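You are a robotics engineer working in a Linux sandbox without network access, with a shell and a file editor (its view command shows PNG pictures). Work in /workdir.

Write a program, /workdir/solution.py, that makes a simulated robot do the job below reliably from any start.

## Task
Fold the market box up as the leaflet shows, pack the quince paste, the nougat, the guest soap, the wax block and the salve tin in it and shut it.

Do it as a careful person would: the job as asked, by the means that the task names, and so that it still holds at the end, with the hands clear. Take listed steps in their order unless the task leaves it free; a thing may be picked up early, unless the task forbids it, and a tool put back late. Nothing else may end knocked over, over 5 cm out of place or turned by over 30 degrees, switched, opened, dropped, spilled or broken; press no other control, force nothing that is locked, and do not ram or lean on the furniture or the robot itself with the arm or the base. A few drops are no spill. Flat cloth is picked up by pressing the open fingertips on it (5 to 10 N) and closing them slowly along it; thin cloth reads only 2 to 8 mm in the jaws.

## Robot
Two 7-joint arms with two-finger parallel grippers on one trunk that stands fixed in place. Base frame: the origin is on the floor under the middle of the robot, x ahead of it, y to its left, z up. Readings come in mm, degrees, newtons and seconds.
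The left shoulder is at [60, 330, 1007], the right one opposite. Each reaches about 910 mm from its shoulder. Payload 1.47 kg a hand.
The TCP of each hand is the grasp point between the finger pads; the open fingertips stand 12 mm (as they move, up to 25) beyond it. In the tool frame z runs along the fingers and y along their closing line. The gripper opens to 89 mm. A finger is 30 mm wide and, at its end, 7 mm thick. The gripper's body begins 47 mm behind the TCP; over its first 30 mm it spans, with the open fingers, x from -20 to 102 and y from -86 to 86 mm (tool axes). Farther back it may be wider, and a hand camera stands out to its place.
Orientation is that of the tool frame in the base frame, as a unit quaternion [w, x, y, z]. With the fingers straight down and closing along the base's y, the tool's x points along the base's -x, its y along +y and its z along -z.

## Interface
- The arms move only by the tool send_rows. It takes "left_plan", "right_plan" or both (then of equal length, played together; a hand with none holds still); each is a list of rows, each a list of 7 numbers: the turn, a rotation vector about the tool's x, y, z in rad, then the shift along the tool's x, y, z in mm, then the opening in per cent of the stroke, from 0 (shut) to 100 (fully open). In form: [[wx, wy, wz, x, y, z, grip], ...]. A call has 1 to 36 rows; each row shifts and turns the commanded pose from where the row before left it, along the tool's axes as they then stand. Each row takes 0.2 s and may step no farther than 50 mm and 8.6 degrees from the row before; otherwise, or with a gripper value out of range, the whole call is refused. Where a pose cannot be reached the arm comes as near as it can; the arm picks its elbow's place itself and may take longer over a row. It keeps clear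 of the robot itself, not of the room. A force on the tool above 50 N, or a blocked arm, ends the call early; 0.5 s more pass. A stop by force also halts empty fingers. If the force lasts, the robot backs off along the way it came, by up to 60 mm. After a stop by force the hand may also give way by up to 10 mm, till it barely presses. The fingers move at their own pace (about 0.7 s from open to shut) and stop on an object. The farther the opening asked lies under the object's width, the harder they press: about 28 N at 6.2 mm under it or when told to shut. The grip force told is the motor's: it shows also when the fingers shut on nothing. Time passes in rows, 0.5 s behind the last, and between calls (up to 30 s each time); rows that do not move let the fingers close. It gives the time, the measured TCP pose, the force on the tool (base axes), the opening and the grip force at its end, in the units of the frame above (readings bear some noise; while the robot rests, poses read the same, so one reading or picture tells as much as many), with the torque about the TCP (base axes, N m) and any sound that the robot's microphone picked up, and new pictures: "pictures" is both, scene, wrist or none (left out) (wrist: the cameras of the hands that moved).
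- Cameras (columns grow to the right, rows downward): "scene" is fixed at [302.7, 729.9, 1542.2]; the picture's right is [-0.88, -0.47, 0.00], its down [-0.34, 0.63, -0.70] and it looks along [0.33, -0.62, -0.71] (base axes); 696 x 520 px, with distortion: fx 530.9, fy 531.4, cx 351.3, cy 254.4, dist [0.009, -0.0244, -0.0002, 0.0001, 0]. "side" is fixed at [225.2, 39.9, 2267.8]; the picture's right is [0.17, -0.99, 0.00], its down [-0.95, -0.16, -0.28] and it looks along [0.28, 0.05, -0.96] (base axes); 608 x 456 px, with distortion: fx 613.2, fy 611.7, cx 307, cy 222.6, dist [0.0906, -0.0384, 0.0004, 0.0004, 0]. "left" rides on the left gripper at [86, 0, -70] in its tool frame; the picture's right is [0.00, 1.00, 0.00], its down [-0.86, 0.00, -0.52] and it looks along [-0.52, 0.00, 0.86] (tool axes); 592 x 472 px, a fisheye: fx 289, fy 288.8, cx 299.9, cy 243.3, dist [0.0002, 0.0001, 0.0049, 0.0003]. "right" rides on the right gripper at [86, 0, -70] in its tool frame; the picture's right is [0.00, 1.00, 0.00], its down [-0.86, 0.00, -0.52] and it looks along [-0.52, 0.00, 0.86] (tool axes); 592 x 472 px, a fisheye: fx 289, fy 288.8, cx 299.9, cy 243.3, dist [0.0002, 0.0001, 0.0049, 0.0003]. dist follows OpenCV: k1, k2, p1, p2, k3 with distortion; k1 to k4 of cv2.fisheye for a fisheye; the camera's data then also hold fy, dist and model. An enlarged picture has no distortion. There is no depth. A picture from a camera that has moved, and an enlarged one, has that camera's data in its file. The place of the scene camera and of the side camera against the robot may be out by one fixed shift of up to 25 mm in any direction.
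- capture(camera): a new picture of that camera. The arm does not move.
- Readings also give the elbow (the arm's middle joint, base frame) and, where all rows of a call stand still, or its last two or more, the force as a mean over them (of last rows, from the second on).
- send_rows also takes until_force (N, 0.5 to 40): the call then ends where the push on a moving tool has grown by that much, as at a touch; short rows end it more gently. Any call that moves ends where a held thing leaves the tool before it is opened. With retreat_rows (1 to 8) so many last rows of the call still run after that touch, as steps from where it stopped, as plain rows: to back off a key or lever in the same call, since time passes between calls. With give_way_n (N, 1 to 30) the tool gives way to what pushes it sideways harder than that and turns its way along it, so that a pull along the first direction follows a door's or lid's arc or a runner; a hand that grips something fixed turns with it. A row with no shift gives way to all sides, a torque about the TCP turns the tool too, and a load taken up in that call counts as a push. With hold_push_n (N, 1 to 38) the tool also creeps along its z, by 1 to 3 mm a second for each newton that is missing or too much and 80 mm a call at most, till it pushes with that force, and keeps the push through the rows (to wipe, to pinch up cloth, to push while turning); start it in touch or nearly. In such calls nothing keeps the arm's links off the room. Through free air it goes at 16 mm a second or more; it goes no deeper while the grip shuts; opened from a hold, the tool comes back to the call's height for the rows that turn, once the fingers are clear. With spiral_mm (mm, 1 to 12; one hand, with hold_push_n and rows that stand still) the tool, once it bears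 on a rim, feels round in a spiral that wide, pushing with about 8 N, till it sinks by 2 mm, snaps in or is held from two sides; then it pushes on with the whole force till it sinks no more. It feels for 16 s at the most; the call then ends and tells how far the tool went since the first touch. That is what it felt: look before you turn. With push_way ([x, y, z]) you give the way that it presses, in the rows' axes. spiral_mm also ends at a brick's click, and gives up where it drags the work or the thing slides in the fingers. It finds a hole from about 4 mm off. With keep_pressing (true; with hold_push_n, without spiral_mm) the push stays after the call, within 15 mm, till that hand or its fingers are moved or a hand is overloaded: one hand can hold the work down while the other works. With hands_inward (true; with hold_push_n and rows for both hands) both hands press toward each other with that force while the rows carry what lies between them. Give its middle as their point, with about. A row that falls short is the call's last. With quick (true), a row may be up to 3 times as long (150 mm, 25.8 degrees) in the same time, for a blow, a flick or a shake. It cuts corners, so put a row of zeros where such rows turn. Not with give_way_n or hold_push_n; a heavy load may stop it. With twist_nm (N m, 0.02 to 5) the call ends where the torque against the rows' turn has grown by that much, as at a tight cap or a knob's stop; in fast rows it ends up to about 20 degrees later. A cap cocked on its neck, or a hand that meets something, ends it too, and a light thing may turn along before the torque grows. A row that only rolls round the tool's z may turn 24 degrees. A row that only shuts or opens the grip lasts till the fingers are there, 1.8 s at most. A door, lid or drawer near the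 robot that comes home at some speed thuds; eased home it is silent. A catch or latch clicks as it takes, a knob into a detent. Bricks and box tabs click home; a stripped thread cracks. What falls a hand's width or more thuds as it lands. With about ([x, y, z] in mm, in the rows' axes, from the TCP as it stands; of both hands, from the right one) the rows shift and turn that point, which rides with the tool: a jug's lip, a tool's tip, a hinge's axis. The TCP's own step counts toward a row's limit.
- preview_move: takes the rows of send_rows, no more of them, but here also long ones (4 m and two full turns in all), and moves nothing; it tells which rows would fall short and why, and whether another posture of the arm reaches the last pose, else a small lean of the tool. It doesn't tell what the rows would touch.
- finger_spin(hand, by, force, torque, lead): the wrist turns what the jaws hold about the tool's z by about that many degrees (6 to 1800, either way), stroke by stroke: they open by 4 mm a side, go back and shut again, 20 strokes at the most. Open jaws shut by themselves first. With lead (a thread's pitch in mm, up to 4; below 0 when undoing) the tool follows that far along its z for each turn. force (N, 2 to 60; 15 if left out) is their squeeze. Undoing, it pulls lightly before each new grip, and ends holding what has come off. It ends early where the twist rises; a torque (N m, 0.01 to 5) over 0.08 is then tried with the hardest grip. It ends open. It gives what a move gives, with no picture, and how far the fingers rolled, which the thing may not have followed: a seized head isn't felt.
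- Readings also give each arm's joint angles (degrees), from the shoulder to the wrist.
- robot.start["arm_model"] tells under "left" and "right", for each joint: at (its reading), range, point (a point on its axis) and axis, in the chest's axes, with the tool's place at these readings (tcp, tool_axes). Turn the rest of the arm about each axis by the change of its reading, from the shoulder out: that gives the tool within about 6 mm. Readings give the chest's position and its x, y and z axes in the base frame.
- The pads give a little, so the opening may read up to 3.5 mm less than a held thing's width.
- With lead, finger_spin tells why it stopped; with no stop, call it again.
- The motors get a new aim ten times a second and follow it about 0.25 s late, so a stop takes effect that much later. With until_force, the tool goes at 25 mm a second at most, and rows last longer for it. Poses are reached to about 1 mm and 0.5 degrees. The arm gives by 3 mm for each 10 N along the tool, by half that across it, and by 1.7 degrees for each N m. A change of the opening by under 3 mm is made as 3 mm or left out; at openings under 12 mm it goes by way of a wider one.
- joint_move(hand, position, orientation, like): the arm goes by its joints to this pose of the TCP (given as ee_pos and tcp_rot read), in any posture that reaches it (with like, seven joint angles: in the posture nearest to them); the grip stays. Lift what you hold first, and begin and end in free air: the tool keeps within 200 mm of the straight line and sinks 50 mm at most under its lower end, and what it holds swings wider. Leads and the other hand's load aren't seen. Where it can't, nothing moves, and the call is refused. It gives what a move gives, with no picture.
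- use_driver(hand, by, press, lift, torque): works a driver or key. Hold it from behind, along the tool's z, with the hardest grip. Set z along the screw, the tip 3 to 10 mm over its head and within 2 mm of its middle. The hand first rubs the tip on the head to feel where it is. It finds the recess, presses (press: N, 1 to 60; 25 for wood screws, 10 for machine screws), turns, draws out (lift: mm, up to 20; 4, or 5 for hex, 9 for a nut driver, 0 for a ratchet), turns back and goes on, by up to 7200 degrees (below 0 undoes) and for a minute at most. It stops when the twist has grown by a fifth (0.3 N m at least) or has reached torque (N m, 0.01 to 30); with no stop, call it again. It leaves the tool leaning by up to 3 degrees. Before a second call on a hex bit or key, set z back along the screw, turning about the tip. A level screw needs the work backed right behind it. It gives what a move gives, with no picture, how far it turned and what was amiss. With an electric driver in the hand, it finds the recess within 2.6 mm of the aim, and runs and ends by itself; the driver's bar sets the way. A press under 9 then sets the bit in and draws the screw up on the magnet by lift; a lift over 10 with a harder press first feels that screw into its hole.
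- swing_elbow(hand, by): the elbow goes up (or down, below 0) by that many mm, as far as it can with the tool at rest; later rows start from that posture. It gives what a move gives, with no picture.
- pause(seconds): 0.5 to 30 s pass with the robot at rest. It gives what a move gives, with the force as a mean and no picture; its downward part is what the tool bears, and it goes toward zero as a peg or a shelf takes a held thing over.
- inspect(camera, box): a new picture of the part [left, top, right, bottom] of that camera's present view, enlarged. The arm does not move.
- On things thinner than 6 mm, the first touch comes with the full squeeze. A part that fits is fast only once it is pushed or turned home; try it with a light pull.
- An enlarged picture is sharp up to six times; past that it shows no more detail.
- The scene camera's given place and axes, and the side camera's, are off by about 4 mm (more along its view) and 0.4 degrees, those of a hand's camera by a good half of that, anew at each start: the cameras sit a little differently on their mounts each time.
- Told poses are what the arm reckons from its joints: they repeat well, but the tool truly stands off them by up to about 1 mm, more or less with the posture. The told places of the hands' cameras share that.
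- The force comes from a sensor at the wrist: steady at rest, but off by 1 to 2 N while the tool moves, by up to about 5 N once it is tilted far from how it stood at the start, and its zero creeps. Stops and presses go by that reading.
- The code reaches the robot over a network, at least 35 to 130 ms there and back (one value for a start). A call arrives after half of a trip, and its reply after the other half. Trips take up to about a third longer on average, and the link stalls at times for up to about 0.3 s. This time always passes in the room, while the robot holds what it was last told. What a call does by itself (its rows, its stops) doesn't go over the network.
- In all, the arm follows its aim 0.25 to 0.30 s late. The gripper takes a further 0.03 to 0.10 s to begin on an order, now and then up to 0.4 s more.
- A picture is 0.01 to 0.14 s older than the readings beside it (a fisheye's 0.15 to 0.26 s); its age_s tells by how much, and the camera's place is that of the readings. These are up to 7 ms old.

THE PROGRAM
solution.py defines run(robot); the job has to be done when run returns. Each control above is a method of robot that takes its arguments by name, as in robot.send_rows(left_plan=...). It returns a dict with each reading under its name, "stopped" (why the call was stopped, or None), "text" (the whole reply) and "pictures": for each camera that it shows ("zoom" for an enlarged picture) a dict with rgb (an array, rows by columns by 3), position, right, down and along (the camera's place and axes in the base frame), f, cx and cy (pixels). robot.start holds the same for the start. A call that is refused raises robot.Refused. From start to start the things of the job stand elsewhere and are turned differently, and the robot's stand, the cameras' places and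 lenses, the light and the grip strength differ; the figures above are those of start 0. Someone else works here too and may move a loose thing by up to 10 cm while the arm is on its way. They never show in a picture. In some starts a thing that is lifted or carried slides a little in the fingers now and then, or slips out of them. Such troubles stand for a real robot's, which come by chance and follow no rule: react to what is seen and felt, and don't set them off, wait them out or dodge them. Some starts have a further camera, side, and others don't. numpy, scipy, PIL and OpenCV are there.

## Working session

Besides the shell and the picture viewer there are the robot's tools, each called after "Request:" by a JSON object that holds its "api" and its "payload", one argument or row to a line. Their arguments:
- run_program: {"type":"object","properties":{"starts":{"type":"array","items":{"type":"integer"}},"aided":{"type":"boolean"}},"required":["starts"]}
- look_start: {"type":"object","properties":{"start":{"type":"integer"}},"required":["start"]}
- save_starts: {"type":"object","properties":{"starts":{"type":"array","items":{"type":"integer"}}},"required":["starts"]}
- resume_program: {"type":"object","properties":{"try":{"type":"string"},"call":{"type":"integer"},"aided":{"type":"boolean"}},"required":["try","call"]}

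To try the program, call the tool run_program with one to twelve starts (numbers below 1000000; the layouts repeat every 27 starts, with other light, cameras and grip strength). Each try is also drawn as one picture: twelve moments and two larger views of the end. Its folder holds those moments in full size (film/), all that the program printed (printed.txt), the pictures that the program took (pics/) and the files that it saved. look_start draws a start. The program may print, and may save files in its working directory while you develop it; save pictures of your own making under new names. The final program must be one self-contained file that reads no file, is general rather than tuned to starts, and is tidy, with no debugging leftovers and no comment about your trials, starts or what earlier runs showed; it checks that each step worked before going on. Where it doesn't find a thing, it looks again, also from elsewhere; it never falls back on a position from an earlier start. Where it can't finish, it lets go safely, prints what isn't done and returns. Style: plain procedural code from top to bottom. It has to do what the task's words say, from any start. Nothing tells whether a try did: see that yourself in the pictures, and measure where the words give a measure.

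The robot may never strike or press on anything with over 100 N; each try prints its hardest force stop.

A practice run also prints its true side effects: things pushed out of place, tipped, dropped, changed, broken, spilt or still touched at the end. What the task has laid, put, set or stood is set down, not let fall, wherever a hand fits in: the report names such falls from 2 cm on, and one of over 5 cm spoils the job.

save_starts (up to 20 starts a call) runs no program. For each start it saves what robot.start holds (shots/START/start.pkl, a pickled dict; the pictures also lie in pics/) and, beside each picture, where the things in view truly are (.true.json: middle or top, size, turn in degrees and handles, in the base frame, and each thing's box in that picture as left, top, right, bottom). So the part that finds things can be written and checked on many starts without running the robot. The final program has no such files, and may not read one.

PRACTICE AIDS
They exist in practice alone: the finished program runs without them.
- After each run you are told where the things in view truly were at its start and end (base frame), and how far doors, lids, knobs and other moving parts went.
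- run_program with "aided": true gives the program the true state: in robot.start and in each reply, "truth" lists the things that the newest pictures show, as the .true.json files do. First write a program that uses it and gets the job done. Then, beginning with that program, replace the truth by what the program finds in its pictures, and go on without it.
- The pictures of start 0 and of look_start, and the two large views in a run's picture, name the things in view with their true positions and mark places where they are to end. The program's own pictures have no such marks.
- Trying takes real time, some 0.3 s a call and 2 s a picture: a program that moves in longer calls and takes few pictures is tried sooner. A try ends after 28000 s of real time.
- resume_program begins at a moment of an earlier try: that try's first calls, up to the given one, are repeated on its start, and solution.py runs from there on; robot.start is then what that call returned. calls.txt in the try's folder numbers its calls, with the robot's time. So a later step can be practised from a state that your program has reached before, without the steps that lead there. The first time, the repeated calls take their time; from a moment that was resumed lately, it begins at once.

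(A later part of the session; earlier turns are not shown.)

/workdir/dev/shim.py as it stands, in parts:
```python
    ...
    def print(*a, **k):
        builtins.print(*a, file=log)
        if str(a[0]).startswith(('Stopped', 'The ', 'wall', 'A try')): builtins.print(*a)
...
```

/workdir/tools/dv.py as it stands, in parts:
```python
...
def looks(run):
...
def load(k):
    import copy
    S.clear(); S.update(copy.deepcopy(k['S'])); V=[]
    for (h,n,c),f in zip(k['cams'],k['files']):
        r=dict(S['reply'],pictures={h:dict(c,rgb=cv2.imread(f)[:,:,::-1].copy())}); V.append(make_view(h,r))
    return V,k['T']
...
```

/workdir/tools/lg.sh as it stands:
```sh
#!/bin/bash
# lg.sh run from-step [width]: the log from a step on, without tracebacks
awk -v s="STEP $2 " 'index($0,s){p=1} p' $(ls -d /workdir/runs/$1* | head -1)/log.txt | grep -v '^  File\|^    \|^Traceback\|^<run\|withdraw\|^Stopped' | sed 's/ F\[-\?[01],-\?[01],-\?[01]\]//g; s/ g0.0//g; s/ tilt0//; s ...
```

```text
truly, at the start (base frame, mm): market box middle [636.0, 13.0, 741.0], turned -9.0 degrees; quince paste middle [613.0, -247.0, 750.0], turned -86.0 degrees; market box inside top [636.0, 15.0, 742.0], turned -9.0 degrees; nougat middle [833.0, -278.0, 750.0], turned -165.0 degrees; guest soap middle [782.0, -146.0, 750.0], turned -180.0 degrees; wax block middle [539.0, 431.0, 750.0], turned -140.0 degrees; salve tin middle [747.0, 363.0, 750.0], turned 43.0 degrees; market box left back ear middle [541.0, 125.0, 741.0], turned to 0.0 degrees (shut 90.0, open 0.0); market box left lid wing middle [566.0, 218.0, 741.0], turned to 0.0 degrees (shut 90.0, open 0.0); market box left side middle [526.0, 31.0, 741.0], turned to -0.0 degrees (shut 90.0, open 0.0); market box left front ear middle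 [511.0, -65.0, 741.0], turned to -0.0 degrees (shut 90.0, open 0.0); market box back wall middle [651.0, 108.0, 741.0], turned to -0.0 degrees (shut 90.0, open 0.0); market box lid middle [666.0, 198.0, 741.0], turned to 0.0 degrees (shut 90.0, open 0.0); market box inner wall middle [612.0, -137.0, 741.0], turned to -0.0 degrees (shut 90.0, open 0.0); market box wall top middle [616.0, -109.0, 741.0], turned to -0.0 degrees (shut 90.0, open 0.0); market box lid flap middle [680.0, 285.0, 741.0], turned to 0.0 degrees (shut 90.0, open 0.0)
truly, at the end (base frame, mm): market box middle [575.0, -16.0, 741.0], turned 0.0 degrees; quince paste middle [613.0, -46.0, 752.0], turned -2.0 degrees; market box inside top [575.0, -15.0, 742.0], turned 0.0 degrees; nougat middle [535.0, -43.0, 752.0], turned 0.0 degrees; guest soap middle [577.0, 13.0, 752.0], turned 89.0 degrees; wax block middle [522.0, 9.0, 752.0], turned -121.0 degrees; salve tin middle [628.0, 5.0, 752.0], turned 41.0 degrees; market box left front ear middle [518.0, -84.0, 766.0], turned to 89.6 degrees (shut 90.0, open 0.0); market box wall top middle [575.0, -84.0, 792.0], turned to 84.1 degrees (shut 90.0, open 0.0); market box front wall middle [575.0, -87.0, 767.0], turned to 89.5 degrees (shut 90.0, open 0.0); market box inner wall middle [575.0, -81.0, 767.0], turned to 95.0 degrees (shut 90.0, open 0.0); market box lid flap middle [575.0, -77.0, 769.0], turned to 86.9 degrees (shut 90.0, open 0.0); market box left back ear middle [517.0, 52.0, 766.0], turned to 89.5 degrees (shut 90.0, open 0.0); market box back wall middle [575.0, 55.0, 767.0], turned to 87.6 degrees (shut 90.0, open 0.0); market box right front ear middle [632.0, -84.0, 767.0], turned to 89.6 degrees (shut 90.0, open 0.0); market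 box left side middle [489.0, -16.0, 767.0], turned to 90.1 degrees (shut 90.0, open 0.0)
truly, parts that move: market box left back ear turns from 90 (shut) to 0 (open) degrees: 0 at the start, -4.7 to 169.8 on the way, 89.5 at the end; market box left lid wing turns from 90 (shut) to 0 (open) degrees: 0 at the start, -0.2 to 172 on the way, 93.1 at the end; market box left side turns from 90 (shut) to 0 (open) degrees: -0 at the start, -0 to 138.6 on the way, 90.1 at the end; market box left front ear turns from 90 (shut) to 0 (open) degrees: -0 at the start, -4.7 to 168.3 on the way, 89.6 at the end; market box back wall turns from 90 (shut) to 0 (open) degrees: -0 at the start, -1.8 to 90.5 on the way, 87.6 at the end; market box lid turns from 90 (shut) to 0 (open) degrees: 0 at the start, -0.8 to 92.9 on the way, 92.9 at the end; market box inner wall turns from 90 (shut) to 0 (open) degrees: -0 at the start, -0 to 107.8 on the way, 95 at the end; market box wall top turns from 90 (shut) to 0 (open) degrees: -0 at the start, -0.1 to 100.1 on the way, 84.1 at the end
The box is folded, packed and shut.
wall 1769 sim 520

start 16: the program ran to its end; ended at 502 s after 325 calls; force stops 0; side effects: none; picture: runs/059_start16/film.png
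truly, at the start (base frame, mm): market box middle [594.0, -73.0, 741.0], turned -24.0 degrees; quince paste middle [839.0, -330.0, 750.0], turned -139.0 degrees; market box inside top [594.0, -71.0, 742.0], turned -24.0 degrees; nougat middle [530.0, -299.0, 750.0], turned -125.0 degrees; guest soap middle [677.0, -277.0, 750.0], turned 114.0 degrees; wax block middle [535.0, 409.0, 750.0], turned -63.0 degrees; salve tin middle [719.0, 276.0, 750.0], turned 70.0 degrees; market box left lid wing middle [579.0, 143.0, 741.0], turned to 0.0 degrees (shut 90.0, open 0.0); market box inner wall middle [532.0, -211.0, 741.0], turned to -0.0 degrees (shut 90.0, open 0.0); market box wall top middle [543.0, -186.0, 741.0], turned to -0.0 degrees (shut 90.0, open 0.0); market box front wall middle [555.0, -160.0, 741.0], turned to -0.0 degrees (shut 90.0, open 0.0); market box lid flap middle [706.0, 178.0, 741.0], turned to 0.0 degrees (shut 90.0, open 0.0); market box left front ear middle [453.0, -116.0, 741.0], turned to -0.0 degrees (shut 90.0, open 0.0); market box lid middle [670.0, 99.0, 741.0], turned to 0.0 degrees (shut 90.0, open 0.0); market box left back ear middle [531.0, 60.0, 741.0], turned to 0.0 degrees (shut 90.0, open 0.0); market box right front ear middle [656.0, -206.0, 741.0], turned to -0.0 degrees (shut 90.0, open 0.0)
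truly, at the end (base frame, mm): market box middle [574.0, -17.0, 741.0], turned 0.0 degrees; quince paste middle [614.0, -45.0, 752.0], turned -1.0 degrees; market box inside top [574.0, -16.0, 742.0], turned 0.0 degrees; nougat middle [537.0, -49.0, 752.0], turned 4.0 degrees; guest soap middle [578.0, 13.0, 752.0], turned -91.0 degrees; wax block middle [519.0, 9.0, 752.0], turned -61.0 degrees; salve tin middle [626.0, 4.0, 752.0], turned 71.0 degrees; market box left front ear middle [517.0, -85.0, 766.0], turned to 89.6 degrees (shut 90.0, open 0.0); market box wall top middle [574.0, -85.0, 792.0], turned to 84.0 degrees (shut 90.0, open 0.0); market box front wall middle [574.0, -88.0, 767.0], turned to 89.5 degrees (shut 90.0, open 0.0); market box inner wall middle [574.0, -82.0, 767.0], turned to 95.1 degrees (shut 90.0, open 0.0); market box lid flap middle [574.0, -78.0, 771.0], turned to 87.5 degrees (shut 90.0, open 0.0); market box left back ear middle [515.0, 51.0, 766.0], turned to 89.5 degrees (shut 90.0, open 0.0); market box back wall middle [574.0, 55.0, 767.0], turned to 87.6 degrees (shut 90.0, open 0.0); market box right front ear middle [631.0, -85.0, 767.0], turned to 89.6 degrees (shut 90.0, open 0.0); market box left lid wing middle [493.0, -14.0, 773.0], turned to 92.6 degrees (shut 90.0, open 0.0)
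truly, parts that move: market box left lid wing turns from 90 (shut) to 0 (open) degrees: 0 at the start, -0.1 to 172 on the way, 92.6 at the end; market box inner wall turns from 90 (shut) to 0 (open) degrees: -0 at the start, -0 to 107.9 on the way, 95.1 at the end; market box wall top turns from 90 (shut) to 0 (open) degrees: -0 at the start, -0.1 to 100 on the way, 84 at the end; market box front wall turns from 90 (shut) to 0 (open) degrees: -0 at the start, -0.7 to 91 on the way, 89.5 at the end; market box lid flap turns from 90 (shut) to 0 (open) degrees: 0 at the start, 0 to 103.7 on the way, 87.5 at the end; market box left front ear turns from 90 (shut) to 0 (open) degrees: -0 at the start, -4 to 171.7 on the way, 89.6 at the end; market box lid turns from 90 (shut) to 0 (open) degrees: 0 at the start, -0.8 to 92.3 on the way, 92.3 at the end; market box left back ear turns from 90 (shut) to 0 (open) degrees: 0 at the start, -4 to 169.6 on the way, 89.5 at the end
The box is folded, packed and shut.
wall 1698 sim 502

start 18: the program ran to its end; ended at 501 s after 320 calls; force stops 0; side effects: none; picture: runs/059_start18/film.png
truly, at the start (base frame, mm): market box middle [638.0, -48.0, 741.0], turned 23.0 degrees; quince paste middle [481.0, -328.0, 750.0], turned 54.0 degrees; market box inside top [637.0, -46.0, 742.0], turned 23.0 degrees; nougat middle [750.0, -278.0, 750.0], turned 94.0 degrees; guest soap middle [584.0, -288.0, 750.0], turned 169.0 degrees; wax block middle [494.0, 294.0, 750.0], turned -84.0 degrees; salve tin middle [769.0, 340.0, 750.0], turned -170.0 degrees; market box left lid wing middle [469.0, 88.0, 741.0], turned to 0.0 degrees (shut 90.0, open 0.0); market box lid middle [564.0, 125.0,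 741.0], turned to 0.0 degrees (shut 90.0, open 0.0); market box left back ear middle [498.0, -4.0, 741.0], turned to 0.0 degrees (shut 90.0, open 0.0); market box left front ear middle [573.0, -181.0, 741.0], turned to -0.0 degrees (shut 90.0, open 0.0); market box left side middle [535.0, -92.0, 741.0], turned to -0.0 degrees (shut 90.0, open 0.0); market box lid flap middle [529.0, 205.0, 741.0], turned to 0.0 degrees (shut 90.0, open 0.0); market box back wall middle [600.0, 40.0, 741.0], turned to -0.0 degrees (shut 90.0, open 0.0); market box right lid wing middle [656.0, 167.0, 741.0], turned to 0.0 degrees (shut 90.0, open 0.0); market box front wall middle [675.0, -136.0, 741.0], turned to -0.0 degrees (shut 90.0, open 0.0)
truly, at the end (base frame, mm): market box middle [524.0, -16.0, 741.0], turned 1.0 degrees; quince paste middle [564.0, -45.0, 752.0], turned 180.0 degrees; market box inside top [524.0, -15.0, 742.0], turned 1.0 degrees; nougat middle [486.0, -46.0, 752.0], turned -177.0 degrees; guest soap middle [524.0, 13.0, 752.0], turned -90.0 degrees; salve tin middle [575.0, 6.0, 752.0], turned -168.0 degrees; market box wall top middle [524.0, -84.0, 792.0], turned to 83.5 degrees (shut 90.0, open 0.0); market box left front ear middle [467.0, -84.0, 766.0], turned to 89.6 degrees (shut 90.0, open 0.0); market box front wall middle [524.0, -87.0, 767.0], turned to 89.5 degrees (shut 90.0, open 0.0); market box inner wall middle [524.0, -81.0, 768.0], turned to 95.7 degrees (shut 90.0, open 0.0); market box lid flap middle [524.0, -77.0, 769.0], turned to 86.8 degrees (shut 90.0, open 0.0); market box left back ear middle [465.0, 51.0, 766.0], turned to 89.5 degrees (shut 90.0, open 0.0); market box right front ear middle [582.0, -83.0, 767.0], turned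 to 89.6 degrees (shut 90.0, open 0.0); market box back wall middle [523.0, 56.0, 767.0], turned to 87.6 degrees (shut 90.0, open 0.0); market box left lid wing middle [442.0, -14.0, 772.0], turned to 92.0 degrees (shut 90.0, open 0.0); market box left side middle [438.0, -17.0, 767.0], turned to 90.2 degrees (shut 90.0, open 0.0)
truly, parts that move: market box left lid wing turns from 90 (shut) to 0 (open) degrees: 0 at the start, -0.1 to 172 on the way, 92 at the end; market box lid turns from 90 (shut) to 0 (open) degrees: 0 at the start, -0.6 to 93 on the way, 93 at the end; market box left back ear turns from 90 (shut) to 0 (open) degrees: 0 at the start, -3.9 to 169.1 on the way, 89.5 at the end; market box left front ear turns from 90 (shut) to 0 (open) degrees: -0 at the start, -3.9 to 171 on the way, 89.6 at the end; market box left side turns from 90 (shut) to 0 (open) degrees: -0 at the start, -0.1 to 138.1 on the way, 90.2 at the end; market box lid flap turns from 90 (shut) to 0 (open) degrees: 0 at the start, 0 to 102.3 on the way, 86.8 at the end; market box back wall turns from 90 (shut) to 0 (open) degrees: -0 at the start, -1.8 to 90.5 on the way, 87.6 at the end; market box right lid wing turns from 90 (shut) to 0 (open) degrees: 0 at the start, -0.1 to 172 on the way, 91.8 at the end
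The box is folded, packed and shut.
wall 1757 sim 501

start 19: the program ran to its end; ended at 505 s after 326 calls; force stops 0; side effects: none; picture: runs/059_start19/film.png
truly, at the start (base frame, mm): market box middle [621.0, -9.0, 741.0], turned 26.0 degrees; quince paste middle [510.0, -193.0, 750.0], turned -177.0 degrees; market box inside top [620.0, -8.0, 742.0], turned 26.0 degrees; nougat middle [686.0, -346.0, 750.0], turned 116.0 degrees; guest soap middle [569.0, -293.0, 750.0], turned -152.0 degrees; wax block middle [625.0, 350.0, 750.0], turned 13.0 degrees; salve tin middle [791.0, 230.0, 750.0], turned 83.0 degrees; market box left lid wing middle [445.0, 117.0, 741.0], turned to 0.0 degrees (shut 90.0, open 0.0); market box lid middle [537.0, 159.0, 741.0], turned to -0.0 degrees (shut 90.0, open 0.0); market box left back ear middle [479.0, 27.0, 741.0], turned to 0.0 degrees (shut 90.0, open 0.0); market box lid flap middle [499.0, 237.0, 741.0], turned to 0.0 degrees (shut 90.0, open 0.0); market box back wall middle [578.0, 77.0, 741.0], turned to -0.0 degrees (shut 90.0, open 0.0); market box left side middle [521.0, -59.0, 741.0], turned to -0.0 degrees (shut 90.0, open 0.0); market box right lid wing middle [627.0, 207.0, 741.0], turned to 0.0 degrees (shut 90.0, open 0.0); market box right back ear middle [678.0, 126.0, 741.0], turned to 0.0 degrees (shut 90.0, open 0.0); market box right side middle [721.0, 40.0, 741.0], turned to -0.0 degrees (shut 90.0, open 0.0)
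truly, at the end (base frame, mm): market box middle [575.0, -16.0, 741.0], turned 0.0 degrees; quince paste middle [611.0, -46.0, 752.0], turned -1.0 degrees; market box inside top [575.0, -14.0, 742.0], turned 0.0 degrees; nougat middle [537.0, -47.0, 752.0], turned 3.0 degrees; guest soap middle [577.0, 13.0, 752.0], turned 89.0 degrees; salve tin middle [629.0, 5.0, 752.0], turned 75.0 degrees; market box left front ear middle [518.0, -84.0, 766.0], turned to 89.6 degrees (shut 90.0, open 0.0); market box wall top middle [575.0, -84.0, 792.0], turned to 84.1 degrees (shut 90.0, open 0.0); market box front wall middle [575.0, -87.0, 767.0], turned to 89.5 degrees (shut 90.0, open 0.0); market box inner wall middle [575.0, -81.0, 767.0], turned to 95.0 degrees (shut 90.0, open 0.0); market box lid flap middle [575.0, -77.0, 772.0], turned to 87.7 degrees (shut 90.0, open 0.0); market box left back ear middle [516.0, 52.0, 766.0], turned to 89.5 degrees (shut 90.0, open 0.0); market box back wall middle [575.0, 56.0, 767.0], turned to 87.6 degrees (shut 90.0, open 0.0); market box right front ear middle [632.0, -84.0, 767.0], turned to 89.6 degrees (shut 90.0, open 0.0); market box left lid wing middle [493.0, -13.0, 773.0], turned to 92.3 degrees (shut 90.0, open 0.0); market box left side middle [489.0, -16.0, 767.0], turned to 89.9 degrees (shut 90.0, open 0.0)
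truly, parts that move: market box left lid wing turns from 90 (shut) to 0 (open) degrees: 0 at the start, -0.1 to 172 on the way, 92.3 at the end; market box lid turns from 90 (shut) to 0 (open) degrees: -0 at the start, -0.6 to 92.1 on the way, 92.1 at the end; market box left back ear turns from 90 (shut) to 0 (open) degrees: 0 at the start, -4.7 to 170.6 on the way, 89.5 at the end; market box lid flap turns from 90 (shut) to 0 (open) degrees: 0 at the start, 0 to 103.3 on the way, 87.7 at the end; market box back wall turns from 90 (shut) to 0 (open) degrees: -0 at the start, -1.8 to 90.5 on the way, 87.6 at the end; market box left side turns from 90 (shut) to 0 (open) degrees: -0 at the start, -0 to 138.6 on the way, 89.9 at the end; market box right lid wing turns from 90 (shut) to 0 (open) degrees: 0 at the start, 0 to 172 on the way, 92.3 at the end; market box right back ear turns from 90 (shut) to 0 (open) degrees: 0 at the start, -3.9 to 171.3 on the way, 89.4 at the end
The box is folded, packed and shut.
wall 1757 sim 505

start 21: the program ran to its end; ended at 482 s after 315 calls; force stops 0; side effects: none; picture: runs/059_start21/film.png
truly, at the start (base frame, mm): market box middle [627.0, -2.0, 741.0], turned 7.0 degrees; quince paste middle [481.0, -327.0, 750.0], turned -11.0 degrees; market box inside top [627.0, 0.0, 742.0], turned 7.0 degrees; nougat middle [467.0, -208.0, 750.0], turned -80.0 degrees; guest soap middle [733.0, -286.0, 750.0], turned 112.0 degrees; wax block middle [436.0, 228.0, 750.0], turned 88.0 degrees; salve tin middle [486.0, 382.0, 750.0], turned -36.0 degrees; market box left front ear middle [529.0, -112.0, 741.0], turned to -0.0 degrees (shut 90.0, open 0.0); market box left lid wing middle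 [503.0, 175.0, 741.0], turned to 0.0 degrees (shut 90.0, open 0.0); market box left back ear middle [505.0, 79.0, 741.0], turned to 0.0 degrees (shut 90.0, open 0.0); market box inner wall middle [646.0, -153.0, 741.0], turned to -0.0 degrees (shut 90.0, open 0.0); market box wall top middle [642.0, -125.0, 741.0], turned to -0.0 degrees (shut 90.0, open 0.0); market box front wall middle [639.0, -97.0, 741.0], turned to -0.0 degrees (shut 90.0, open 0.0); market box left side middle [517.0, -15.0, 741.0], turned to -0.0 degrees (shut 90.0, open 0.0); market box lid middle [605.0, 184.0, 741.0], turned to 0.0 degrees (shut 90.0, open 0.0); market box lid flap middle [594.0, 271.0, 741.0], turned to 0.0 degrees (shut 90.0, open 0.0)
truly, at the end (base frame, mm): market box middle [528.0, -17.0, 741.0], turned 0.0 degrees; quince paste middle [570.0, -46.0, 752.0], turned -179.0 degrees; market box inside top [528.0, -16.0, 742.0], turned 0.0 degrees; nougat middle [487.0, -44.0, 752.0], turned -2.0 degrees; guest soap middle [530.0, 12.0, 752.0], turned -91.0 degrees; wax block middle [476.0, 8.0, 752.0], turned 59.0 degrees; market box wall top middle [528.0, -85.0, 792.0], turned to 84.4 degrees (shut 90.0, open 0.0); market box left front ear middle [471.0, -85.0, 766.0], turned to 89.6 degrees (shut 90.0, open 0.0); market box front wall middle [528.0, -88.0, 767.0], turned to 89.5 degrees (shut 90.0, open 0.0); market box inner wall middle [528.0, -82.0, 767.0], turned to 94.7 degrees (shut 90.0, open 0.0); market box lid flap middle [528.0, -78.0, 770.0], turned to 87.0 degrees (shut 90.0, open 0.0); market box left back ear middle [470.0, 51.0, 766.0], turned to 89.5 degrees (shut 90.0, open 0.0); market box right front ear middle [585.0, -86.0, 767.0], turned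 to 89.6 degrees (shut 90.0, open 0.0); market box back wall middle [529.0, 54.0, 767.0], turned to 87.6 degrees (shut 90.0, open 0.0); market box left lid wing middle [447.0, -13.0, 772.0], turned to 92.4 degrees (shut 90.0, open 0.0); market box left side middle [442.0, -17.0, 767.0], turned to 90.2 degrees (shut 90.0, open 0.0)
truly, parts that move: market box left front ear turns from 90 (shut) to 0 (open) degrees: -0 at the start, -4.9 to 168.6 on the way, 89.6 at the end; market box left lid wing turns from 90 (shut) to 0 (open) degrees: 0 at the start, -0.2 to 172 on the way, 92.4 at the end; market box left back ear turns from 90 (shut) to 0 (open) degrees: 0 at the start, -4.9 to 167.8 on the way, 89.5 at the end; market box inner wall turns from 90 (shut) to 0 (open) degrees: -0 at the start, -0.1 to 108.1 on the way, 94.7 at the end; market box wall top turns from 90 (shut) to 0 (open) degrees: -0 at the start, -0.2 to 99.8 on the way, 84.4 at the end; market box front wall turns from 90 (shut) to 0 (open) degrees: -0 at the start, -0.7 to 91.1 on the way, 89.5 at the end; market box left side turns from 90 (shut) to 0 (open) degrees: -0 at the start, -0 to 138.8 on the way, 90.2 at the end; market box lid turns from 90 (shut) to 0 (open) degrees: 0 at the start, -0.6 to 92.8 on the way, 92.8 at the end
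The box is folded, packed and shut.
wall 1670 sim 482

start 22: the program ran to its end; ended at 479 s after 292 calls; force stops 0; side effects: none; picture: runs/059_start22/film.png
truly, at the start (base frame, mm): market box middle [579.0, -10.0, 741.0], turned -36.0 degrees; quince paste middle [622.0, -434.0, 750.0], turned 136.0 degrees; market box inside top [580.0, -9.0, 742.0], turned -36.0 degrees; nougat middle [560.0, -324.0, 750.0], turned 0.0 degrees; guest soap middle [656.0, -347.0, 750.0], turned 98.0 degrees; wax block middle [504.0, 235.0, 750.0], turned 160.0 degrees; salve tin middle [640.0, 364.0, 750.0], turned -109.0 degrees; market box left side middle [489.0, 56.0, 741.0], turned to -0.0 degrees (shut 90.0, open 0.0); market box left back ear middle [545.0, 133.0, 741.0], turned to 0.0 degrees (shut 90.0, open 0.0); market box left front ear middle [432.0, -23.0, 741.0], turned to 0.0 degrees (shut 90.0, open 0.0); market box left lid wing middle [609.0, 204.0, 741.0], turned to 0.0 degrees (shut 90.0, open 0.0); market box back wall middle [635.0, 68.0, 741.0], turned to -0.0 degrees (shut 90.0, open 0.0); market box inner wall middle [490.0, -133.0, 741.0], turned to 0.0 degrees (shut 90.0, open 0.0); market box wall top middle [506.0, -110.0, 741.0], turned to 0.0 degrees (shut 90.0, open 0.0); market box front wall middle [523.0, -88.0, 741.0], turned to 0.0 degrees (shut 90.0, open 0.0); market box lid middle [689.0, 142.0, 741.0], turned to 0.0 degrees (shut 90.0, open 0.0)
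truly, at the end (base frame, mm): market box middle [523.0, -17.0, 741.0], turned 0.0 degrees; quince paste middle [566.0, -46.0, 752.0], turned 0.0 degrees; market box inside top [523.0, -16.0, 742.0], turned 0.0 degrees; nougat middle [487.0, -51.0, 752.0], turned -178.0 degrees; guest soap middle [526.0, 13.0, 752.0], turned -90.0 degrees; wax block middle [471.0, 9.0, 752.0], turned 179.0 degrees; salve tin middle [575.0, 7.0, 752.0], turned -108.0 degrees; market box wall top middle [523.0, -85.0, 792.0], turned to 84.1 degrees (shut 90.0, open 0.0); market box left front ear middle [466.0, -85.0, 766.0], turned to 89.6 degrees (shut 90.0, open 0.0); market box front wall middle [523.0, -88.0, 767.0], turned to 89.5 degrees (shut 90.0, open 0.0); market box inner wall middle [523.0, -82.0, 767.0], turned to 95.0 degrees (shut 90.0, open 0.0); market box lid flap middle [523.0, -78.0, 771.0], turned to 87.6 degrees (shut 90.0, open 0.0); market box left back ear middle [465.0, 50.0, 766.0], turned to 89.5 degrees (shut 90.0, open 0.0); market box right front ear middle [581.0, -85.0, 767.0], turned to 89.6 degrees (shut 90.0, open 0.0); market box back wall middle [523.0, 54.0, 767.0], turned to 87.6 degrees (shut 90.0, open 0.0); market box left lid wing middle [442.0, -15.0, 773.0], turned to 92.6 degrees (shut 90.0, open 0.0)
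truly, parts that move: market box left side turns from 90 (shut) to 0 (open) degrees: -0 at the start, -0 to 138.4 on the way, 90.1 at the end; market box left back ear turns from 90 (shut) to 0 (open) degrees: 0 at the start, -4.4 to 169 on the way, 89.5 at the end; market box left front ear turns from 90 (shut) to 0 (open) degrees: 0 at the start, -4.4 to 168.5 on the way, 89.6 at the end; market box left lid wing turns from 90 (shut) to 0 (open) degrees: 0 at the start, -0.1 to 172 on the way, 92.6 at the end; market box back wall turns from 90 (shut) to 0 (open) degrees: -0 at the start, -1.8 to 90.5 on the way, 87.6 at the end; market box inner wall turns from 90 (shut) to 0 (open) degrees: 0 at the start, 0 to 108 on the way, 95 at the end; market box wall top turns from 90 (shut) to 0 (open) degrees: 0 at the start, -0.1 to 99.4 on the way, 84.1 at the end; market box front wall turns from 90 (shut) to 0 (open) degrees: 0 at the start, -0.7 to 91 on the way, 89.5 at the end
The box is folded, packed and shut.
wall 1636 sim 479
```

```bash
cd /workdir; cp solution.py dev/sol_059_dev.py; mkdir -p bak && cp -r src bak/src_059; for d in runs/059_*; do echo "== $d: $(grep -c 'A try' $d/log.txt) tries, overview $(grep -c '@overview' $d/log.txt), lost $(grep -c ' lost' $d/log.txt), none $(grep -c NONE $d/log.txt), takes $(grep -c ' take ' $d/log.txt), shift $(grep -c ' shift_good ' $d/log.txt); clicks $(grep -o 'click' $d/log.txt | wc -l); heard: $(grep -o 'heard:[^|]*' $d/log.txt | sort | uniq -c | tr '\n' ';' | cut -c1-250)"; done; cat runs/059_start33/printed.txt
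```

```text
== runs/059_start10: 0 tries, overview 2, lost 0, none 1, takes 30, shift 3; clicks 2; heard:       1 heard: click, click ;
== runs/059_start14: 0 tries, overview 2, lost 2, none 1, takes 40, shift 3; clicks 2; heard:       1 heard: click, click ;
== runs/059_start15: 0 tries, overview 2, lost 0, none 1, takes 35, shift 6; clicks 2; heard:       1 heard: click, click ;
== runs/059_start16: 0 tries, overview 2, lost 0, none 1, takes 35, shift 6; clicks 2; heard:       1 heard: click, click ;
== runs/059_start18: 0 tries, overview 2, lost 0, none 5, takes 25, shift 0; clicks 2; heard:       1 heard: click, click ;
== runs/059_start19: 0 tries, overview 2, lost 1, none 4, takes 35, shift 4; clicks 2; heard:       1 heard: click, click ;
== runs/059_start21: 0 tries, overview 2, lost 0, none 1, takes 31, shift 3; clicks 2; heard:       1 heard: click, click ;
== runs/059_start22: 0 tries, overview 2, lost 0, none 3, takes 25, shift 0; clicks 2; heard:       1 heard: click, click ;
== runs/059_start33: 0 tries, overview 2, lost 0, none 3, takes 32, shift 3; clicks 2; heard:       1 heard: click, click ;
== runs/059_start35: 0 tries, overview 2, lost 0, none 5, takes 35, shift 6; clicks 2; heard:       1 heard: click, click ;
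== runs/059_start39: 0 tries, overview 2, lost 0, none 3, takes 45, shift 12; clicks 2; heard:       1 heard: click, click ;
== runs/059_start9: 0 tries, overview 2, lost 0, none 4, takes 41, shift 9; clicks 2; heard:       1 heard: click, click ;
The box is folded, packed and shut.
wall 1988 sim 596
```

View /workdir/runs/059_start39/film.png

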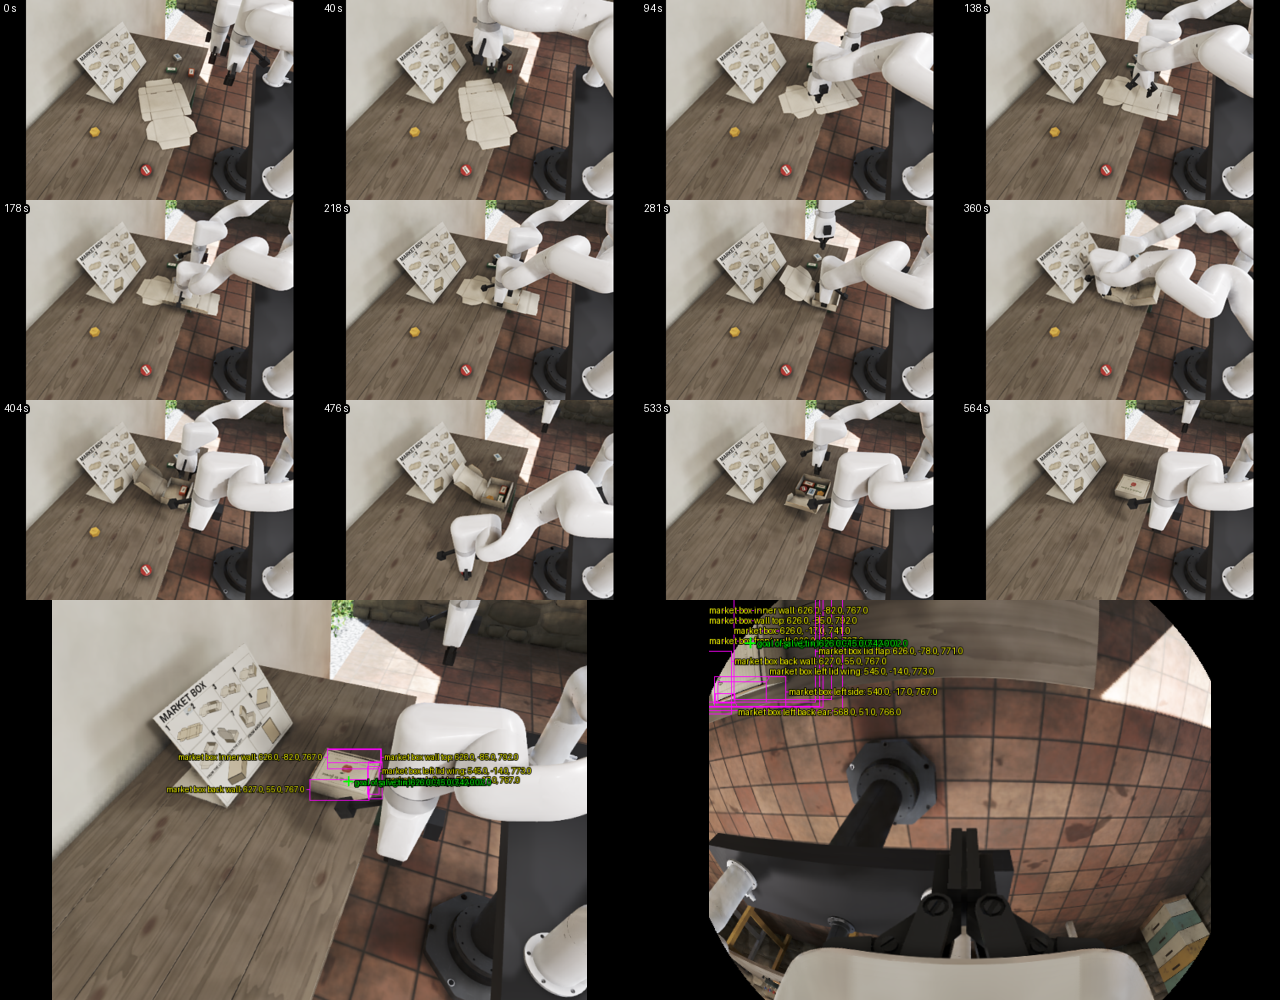

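```bash
cd /workdir && for n in 14 19; do echo "== $n"; tools/lg.sh 059_start$n 9 190 | awk '/STEP 10/{exit} {print}' | grep -n -B9 -A12 ' lost' | cut -d: -f2- | cut -c1-190; done
```

```text
== 14
1-==== STEP 9 pack_goods after call 189  wall 1085
2-#190 309s take R[291,117,51] g60.0 
3-   see L23 qu[670, -251, -2] err(0.7,0.2,0) z750
4-#192 311s take R[289,125,27] g60.0 
5-#193 312s take R[289,124,7] g60.0 
6-#194 313s take R[290,124,8] g44.8 
7-#195 314s take R[290,124,7] g36.0 
 the held thing left the tool
#198 319s lost R[211,41,142] g88.8 
10-   see L24 qu[620, -204, 26] err(-0.3,1.1,0) z750
11-#201 321s take R[244,66,52] g60.0 
12-   see L25 qu[621, -204, 26] err(0.6,1.1,-0) z750
13-#203 322s take R[242,75,25] g60.0 
14-#204 324s take R[243,75,7] g60.0 
15-#205 325s take R[243,75,8] g44.8 
16-#206 326s take R[243,75,7] g36.0 
17-#207 330s pack_good R[39,-28,67] g36.0 
18-   fit @pack_good L26 0.74 [544.8, 39.0, -89.8] z740.1 moved [-0.8, 0.4, 0.2] err(-0.0,-1.2,0.2) 
19-#209 332s pack_good R[39,-26,67] g36.0 
 touch
21-#211 336s pack_good R[39,-27,10] g41.2 
--
72-#265 424s pack_good L[52,24,111] g49.6 
73-   see L38 sa[568, -13, -1] err(-0.9,0.4,-1) z752
74-#267 428s take L[-323,-113,242] R[387,214,53] g80.0 
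75-   see L39 gu[768, -347, 169] err(-0.6,1.2,-0) z750
76-#270 431s take R[387,222,25] g80.0 
77-#271 432s take R[387,221,7] g80.0 
78-#272 433s take R[386,221,8] g65.2 
79-#273 435s take R[386,221,7] g56.0 
 the held thing left the tool
#276 439s lost R[217,89,143] g88.8 
82-   see L40 gu[656, -206, -6] err(-0.7,0.5,-1) z750
83-#279 442s take R[248,101,51] g79.6 
84-   see L41 gu[656, -206, -6] err(-1.0,0.7,-1) z750
85-#281 443s take R[245,111,26] g79.6 
86-#282 444s take R[246,109,6] g79.6 
87-#283 445s take R[246,110,9] g64.8 
88-#284 447s take R[246,111,7] g56.0 
89-#285 450s pack_good R[0,30,68] g56.0 
90-   fit @pack_good L42 0.84 [545.0, 38.3, -89.6] z740.1 moved [0.9, -0.1, 0.0] err(0.7,-1.0,0.4) 
91-#287 453s pack_good R[0,29,65] g56.0 
 touch
93-#289 457s pack_good R[0,30,14] g60.8 
== 19
```

```bash
cd /workdir && grep -h NONE runs/059_*/log.txt | cut -c1-200 | head -40; echo; grep -h '^   scan' runs/059_*/log.txt | awk '{n=$3; for(i=4;i<=NF-3;i++) if($i!~/^[0-9]/ && $i!="true") n=n" "$i; print}' | python3 -c "
import sys,re,collections
d=collections.defaultdict(list)
for l in sys.stdin:
    m=re.match(r'\s*scan L\d+ (.*) (\d+) true (\S+)',l)
    d[m.group(1)].append((int(m.group(2)),m.group(3)))
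for k,v in d.items(): print(k, [a for a,_ in v], sorted(set(round(float(b)) for _,b in v if b!='None')))
"
```

```text
   see L4 wax block NONE qu[704, -359, -1] err(0.6,-4.4,1) z750 tilt0 guest soap NONE
   see L2 wax block NONE salve tin NONE
   see L2 salve tin NONE qu[618, -246, 95] err(5.0,0.9,1) z750 tilt0 gu[782, -149, 0] err(0.0,-3.0,0) z750 tilt0
   see L4 salve tin NONE no[530, -300, 53] err(-0.3,-0.7,-2) z750 tilt0 gu[692, -297, 93] err(-0.2,-1.0,0) z750 tilt0
   see L2 wa[499, 294, 66] err(4.7,0.1,0) z750 tilt0 nougat NONE gu[585, -291, 169] err(1.3,-2.8,0) z750 tilt0
   see L3 wa[496, 296, 63] err(1.8,2.1,-3) z750 tilt0 nougat NONE gu[585, -293, 169] err(0.8,-4.8,0) z750 tilt0
   see L4 wax block NONE no[751, -283, 93] err(0.7,-4.7,-1) z750 tilt0 guest soap NONE
   see L5 wax block NONE
   see L6 wax block NONE
   see L4 quince paste NONE wa[627, 345, 44] err(1.8,-4.8,1) z750 tilt0 gu[571, -298, 32] err(0.4,-0.7,1) z750 tilt0
   see L6 quince paste NONE wax block NONE salve tin NONE guest soap NONE
   see L7 qu[513, -272, 2] err(0.4,-2.5,0) z750 tilt0 salve tin NONE
   see L8 quince paste NONE salve tin NONE
   see L4 nougat NONE wa[475, 285, 26] err(2.3,-7.1,1) z750 tilt0 salve tin NONE
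   see L2 wax block NONE
   see L3 wax block NONE
   see L5 wax block NONE
   see L2 wa[589, 440, 43] err(6.4,-5.2,2) z750 tilt0 quince paste NONE
   see L4 wax block NONE quince paste NONE
   see L15 quince paste NONE
   see L5 wax block NONE
   see L6 wax block NONE
   see L8 quince paste NONE
   see L10 quince paste NONE
   see L12 quince paste NONE
   see L7 salve tin NONE
   see L8 salve tin NONE
   see L13 nougat NONE
   see L4 wax block NONE sa[599, 434, -6] err(5.4,-2.3,-5) z750 tilt0 no[630, -215, -14] err(-2.2,-0.2,0) z750 tilt0
   see L5 wa[684, 445, 24] err(7.4,-8.3,3) z750 tilt0 salve tin NONE nougat NONE
   see L6 wax block NONE salve tin NONE no[634, -214, 167] err(2.0,1.3,1) z750 tilt0
   see L11 nougat NONE

left side [68, 68, 70, 70, 70, 68, 68, 68, 68, 68, 68, 70] [70, 71]
right side [70, 68, 68, 66, 68, 68, 68, 68, 70, 72, 72, 72] [70]
left front ear [90, 98, 92, 94, 90, 92, 82, 96, 88, 88, 96, 86] [88, 89, 91]
left back ear [92, 92, 92, 88, 90, 90, 92, 90, 94, 94, 94, 90] [88, 89, 90, 91, 93]
right front ear [94, 88, 92, 92, 86, 94, 86, 96, 98, 90, 82, 82] [87, 88, 89, 90, 91]
right back ear [92, 92, 92, 90, 92, 88, 90, 94, 92, 90, 86, 94] [88, 89, 90, 91, 92]
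back [32, 32, 32, 32, 32, 32, 32, 32, 32, 32, 32, 32] [32]
flap [44, 54, 48, 40, 54, 40, 50, 40, 54, 40, 52, 44] [89, 90, 91, 93, 94, 95]
right wing [96, 96, 74, 94, 96, 76, 92, 92, 76, 92, 94, 90] [92, 93]
left wing [88, 90, 94, 94, 96, 90, 76, 90, 90, 96, 96, 94] [92, 93, 94]
lid [92, 92, 92, 90, 92, 90, 90, 90, 90, 92, 90, 92] [92, 93, 94]
```

```bash
cd /workdir && grep -B12 -A6 ' lost' runs/059_start19/log.txt | cut -c1-170; python3 - <<'EOF'
import glob,pickle,numpy as np
for d in sorted(glob.glob('runs/05[249]_*')):
    try: L=pickle.load(open(d+'/looks.pkl','rb'))
    except Exception as e: print(d,e); continue
    out=[]
    for i,k in enumerate(L):
        if k['by'][0]=='take':
            for n,p in k['S'].get('goods',{}).items():
                t=k['T'].get(n)
                if t and t['t']>k['S']['reply']['t']-1.5:
                    e=np.linalg.norm(np.array(t['centre'][:2])-p[:2])
                    if e>14: out.append('L%d %s %s %.0f'%(i,k['step'][:4],n[:2],e))
        if k['by'][0]=='see_blank':
            t=k['T'].get('market box')
            if t:
                e=np.linalg.norm(np.array(t['centre'][:2])-k['S']['box'][:2])
                if e>12: out.append('L%d blank %.0f'%(i,e))
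    print(d,out)
EOF
```

```text
#2 5s unwind 
#5 8s survey_views L[602,191,348] F[0,0,0] g88.8 R[601,-132,347] F[0,0,0] g88.8 
   fit find_blank L1 0.99 [619.4, -10.3, 26.4] z740.6 moved [-0.2, -0.1, -0.1] err(-2.0,-0.4,0.4) tilt0 
   edge [4.59e+02 2.00e-03] qu[509, -195, 2] err(-0.8,-1.8,-1) z750 tilt0 wa[624, 348, 50] err(-1.1,-2.5,7) z750 tilt0 sa[788, 229, 2] err(-2.5,-0.6,-6) z750 tilt0 no[685
==== STEP 1 bring_blank after call 8  wall 39
#9 19s take R[-189,-114,52] F[0,0,0] g59.9 
   see L2 qu[511, -194, 3] err(1.3,-1.1,-0) z750 tilt0
#11 20s take R[-178,-116,26] F[0,0,0] g59.9 
#12 22s take R[-178,-117,7] F[0,0,0] g59.9 
#13 22s take R[-178,-117,8] F[0,0,0] g44.8 
#14 24s take R[-179,-117,7] F[0,0,0] g35.9 
#15 26s shift_good R[-243,-272,34] F[0,0,0] g0.0 stopped in row 6 (right hand): the held thing left the tool
#17 28s lost R[-244,-272,142] F[0,0,0] g88.8 
   see L3 qu[514, -269, 3] err(0.9,-0.3,1) z750 tilt0
#20 32s guide_blank L[135,137,120] F[0,0,0] g0.0 R[-108,-144,121] F[0,0,0] g0.0 
#21 34s guide_blank L[137,137,29] F[0,0,0] g0.0 R[-108,-145,30] F[0,0,0] g0.0 
   fit see_blank L4 0.97 [620.1, -9.3, 26.6] z740.6 moved [0.7, 1.0, 0.2] err(-0.9,0.1,0.6) tilt0 
   see L4 quince paste NONE wa[627, 345, 44] err(1.8,-4.8,1) z750 tilt0 gu[571, -298, 32] err(0.4,-0.7,1) z750 tilt0
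#24 36s guide_blank L[135,137,7] F[0,0,-1] g0.0 R[-108,-144,7] F[0,0,0] g0.0 
runs/052_start13 ['L7 blank 12', 'L39 pack sa 64']
runs/052_start2 ['L3 blank 27', 'L9 blank 16']
runs/052_start20 ['L2 brin wa 65', 'L10 blank 16', 'L14 blank 14']
runs/052_start4 ['L5 blank 13']
runs/052_start5 ['L7 blank 16']
runs/052_start9 ['L7 blank 19']
runs/054_start28 ['L46 pack gu 58']
runs/054_start30 ['L3 blank 13']
runs/054_start33 ['L3 blank 15', 'L5 blank 13']
runs/054_start34 ['L27 pack qu 70']
runs/054_start35 ['L5 blank 27', 'L9 blank 14', 'L51 pack gu 74']
runs/054_start38 ['L7 blank 18']
runs/054_start39 ['L4 brin no 76', 'L10 blank 17']
runs/054_start44 ['L3 blank 22', 'L7 blank 21', 'L47 pack gu 69']
runs/054_start52 ['L7 blank 26', 'L27 pack qu 66']
runs/059_start10 []
runs/059_start14 []
runs/059_start15 []
runs/059_start16 []
runs/059_start18 []
runs/059_start19 []
runs/059_start21 ['L34 pack sa 66']
runs/059_start22 []
runs/059_start33 ['L3 blank 13', 'L5 blank 14', 'L33 pack qu 64']
runs/059_start35 ['L5 blank 22', 'L7 blank 16']
runs/059_start39 ['L7 blank 18', 'L9 blank 14']
runs/059_start9 ['L7 blank 17', 'L33 pack qu 52']
```

```bash
cd /workdir && tools/lg.sh 052_start13 7 220 | awk '/STEP 8/{exit} {print}' | head -60
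```

```text
==== STEP 7 fold_wings after call 172  wall 927
#173 276s wing_in L[-22,124,125] g54.1 R[161,194,45] 
#174 277s wing_in R[111,196,12] F[1,2,0] 
#175 280s wing_in L[-21,187,15] F[-1,-3,11] g54.7 
#176 281s press_down L[-21,188,10] F[-2,-4,17] g55.8 
#177 282s press_down L[-21,188,9] F[-2,-5,21] g56.1 
#178 286s wing_in R[45,195,11] F[0,0,2] 
#179 288s wing_in R[46,196,8] F[0,0,3] row 5 (right hand): touch
#180 291s wing_in R[120,195,89] 
#181 293s wing_in L[-171,145,116] 
#182 298s tray_down R[3,8,10] 
#183 299s from_above L[-100,80,250] R[100,79,250] 
#184 301s unwind 
#185 302s unwind 
   fit @overview L23 0.77 [471.1, 92.5, -92.0] z739.8 moved [-1.5, 7.0, -2.6] err(-0.5,0.1,-0.0) 
   fit @bent L23 0.77 [471.1, 92.5, -92.0] z739.8 moved [-0.0, 0.0, -0.0] err(-0.5,0.1,-0.0) 
   scan L23 right wing 76 true 93.3
#189 307s wing_in L[-160,196,47] R[22,123,126] g54.4 
#191 310s wing_in L[-110,195,12] 
#192 313s wing_in R[20,187,17] F[1,-2,12] g55.8 
#193 314s press_down R[19,188,11] F[2,-4,15] g55.8 
#194 315s press_down R[19,188,11] F[3,-5,20] g56.4 
#195 317s wing_in L[-104,195,23]  | row 7 (right hand): the force on the tool passed its limit at 50 N (the readings are from after the stop); the commande
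A try was broken off: row 7 (right hand): the force on the tool passed its limit at 50 N (the readings are from after the stop); the commanded pose is now the measured one.
#196 318s let_go R[20,190,72] g53.7 
#197 320s let_go L[-105,195,72] 
#198 322s from_above L[-101,80,249] R[101,81,250] g53.7 
   fit @overview L24 0.60 [470.2, 88.5, -95.5] z739.8 moved [-0.9, -4.0, -3.5] err(-1.5,0.0,1.5) lw=42/0
   fit @overview L24 0.71 [469.7, 87.6, -96.9] z739.8 moved [-1.4, -4.9, -4.8] err(-0.5,-0.3,0.1) lw=42/0
#202 328s wing_in L[-159,197,49] F[-1,1,2] R[22,123,126] g53.7 
#204 331s wing_in L[-109,195,12] 
#205 333s wing_in R[22,186,9] F[0,0,3] g54.1 
#206 334s press_down R[21,187,8] F[5,-5,19] g56.1 
#207 335s press_down R[21,187,8] F[4,-5,21] g56.1 
#208 340s wing_in L[-46,196,11] F[0,0,3] 
#209 341s wing_in L[-47,196,7] F[0,1,2]  | row 4 (left hand): touch
#210 344s wing_in L[-122,194,88] 
#211 346s wing_in R[171,146,114] 
#212 351s tray_down L[-2,9,8] 
#213 353s from_above L[-100,80,250] R[99,80,249] 
   fit @overview L25 0.75 [469.1, 86.7, -96.5] z739.8 moved [-0.6, -0.9, 0.3] err(-0.7,-0.0,0.5) 
   fit @bent L25 0.75 [469.1, 86.7, -96.5] z739.8 moved [-0.0, -0.0, 0.0] err(-0.7,-0.0,0.5) 
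   scan L25 left wing 96 true 92.5
```

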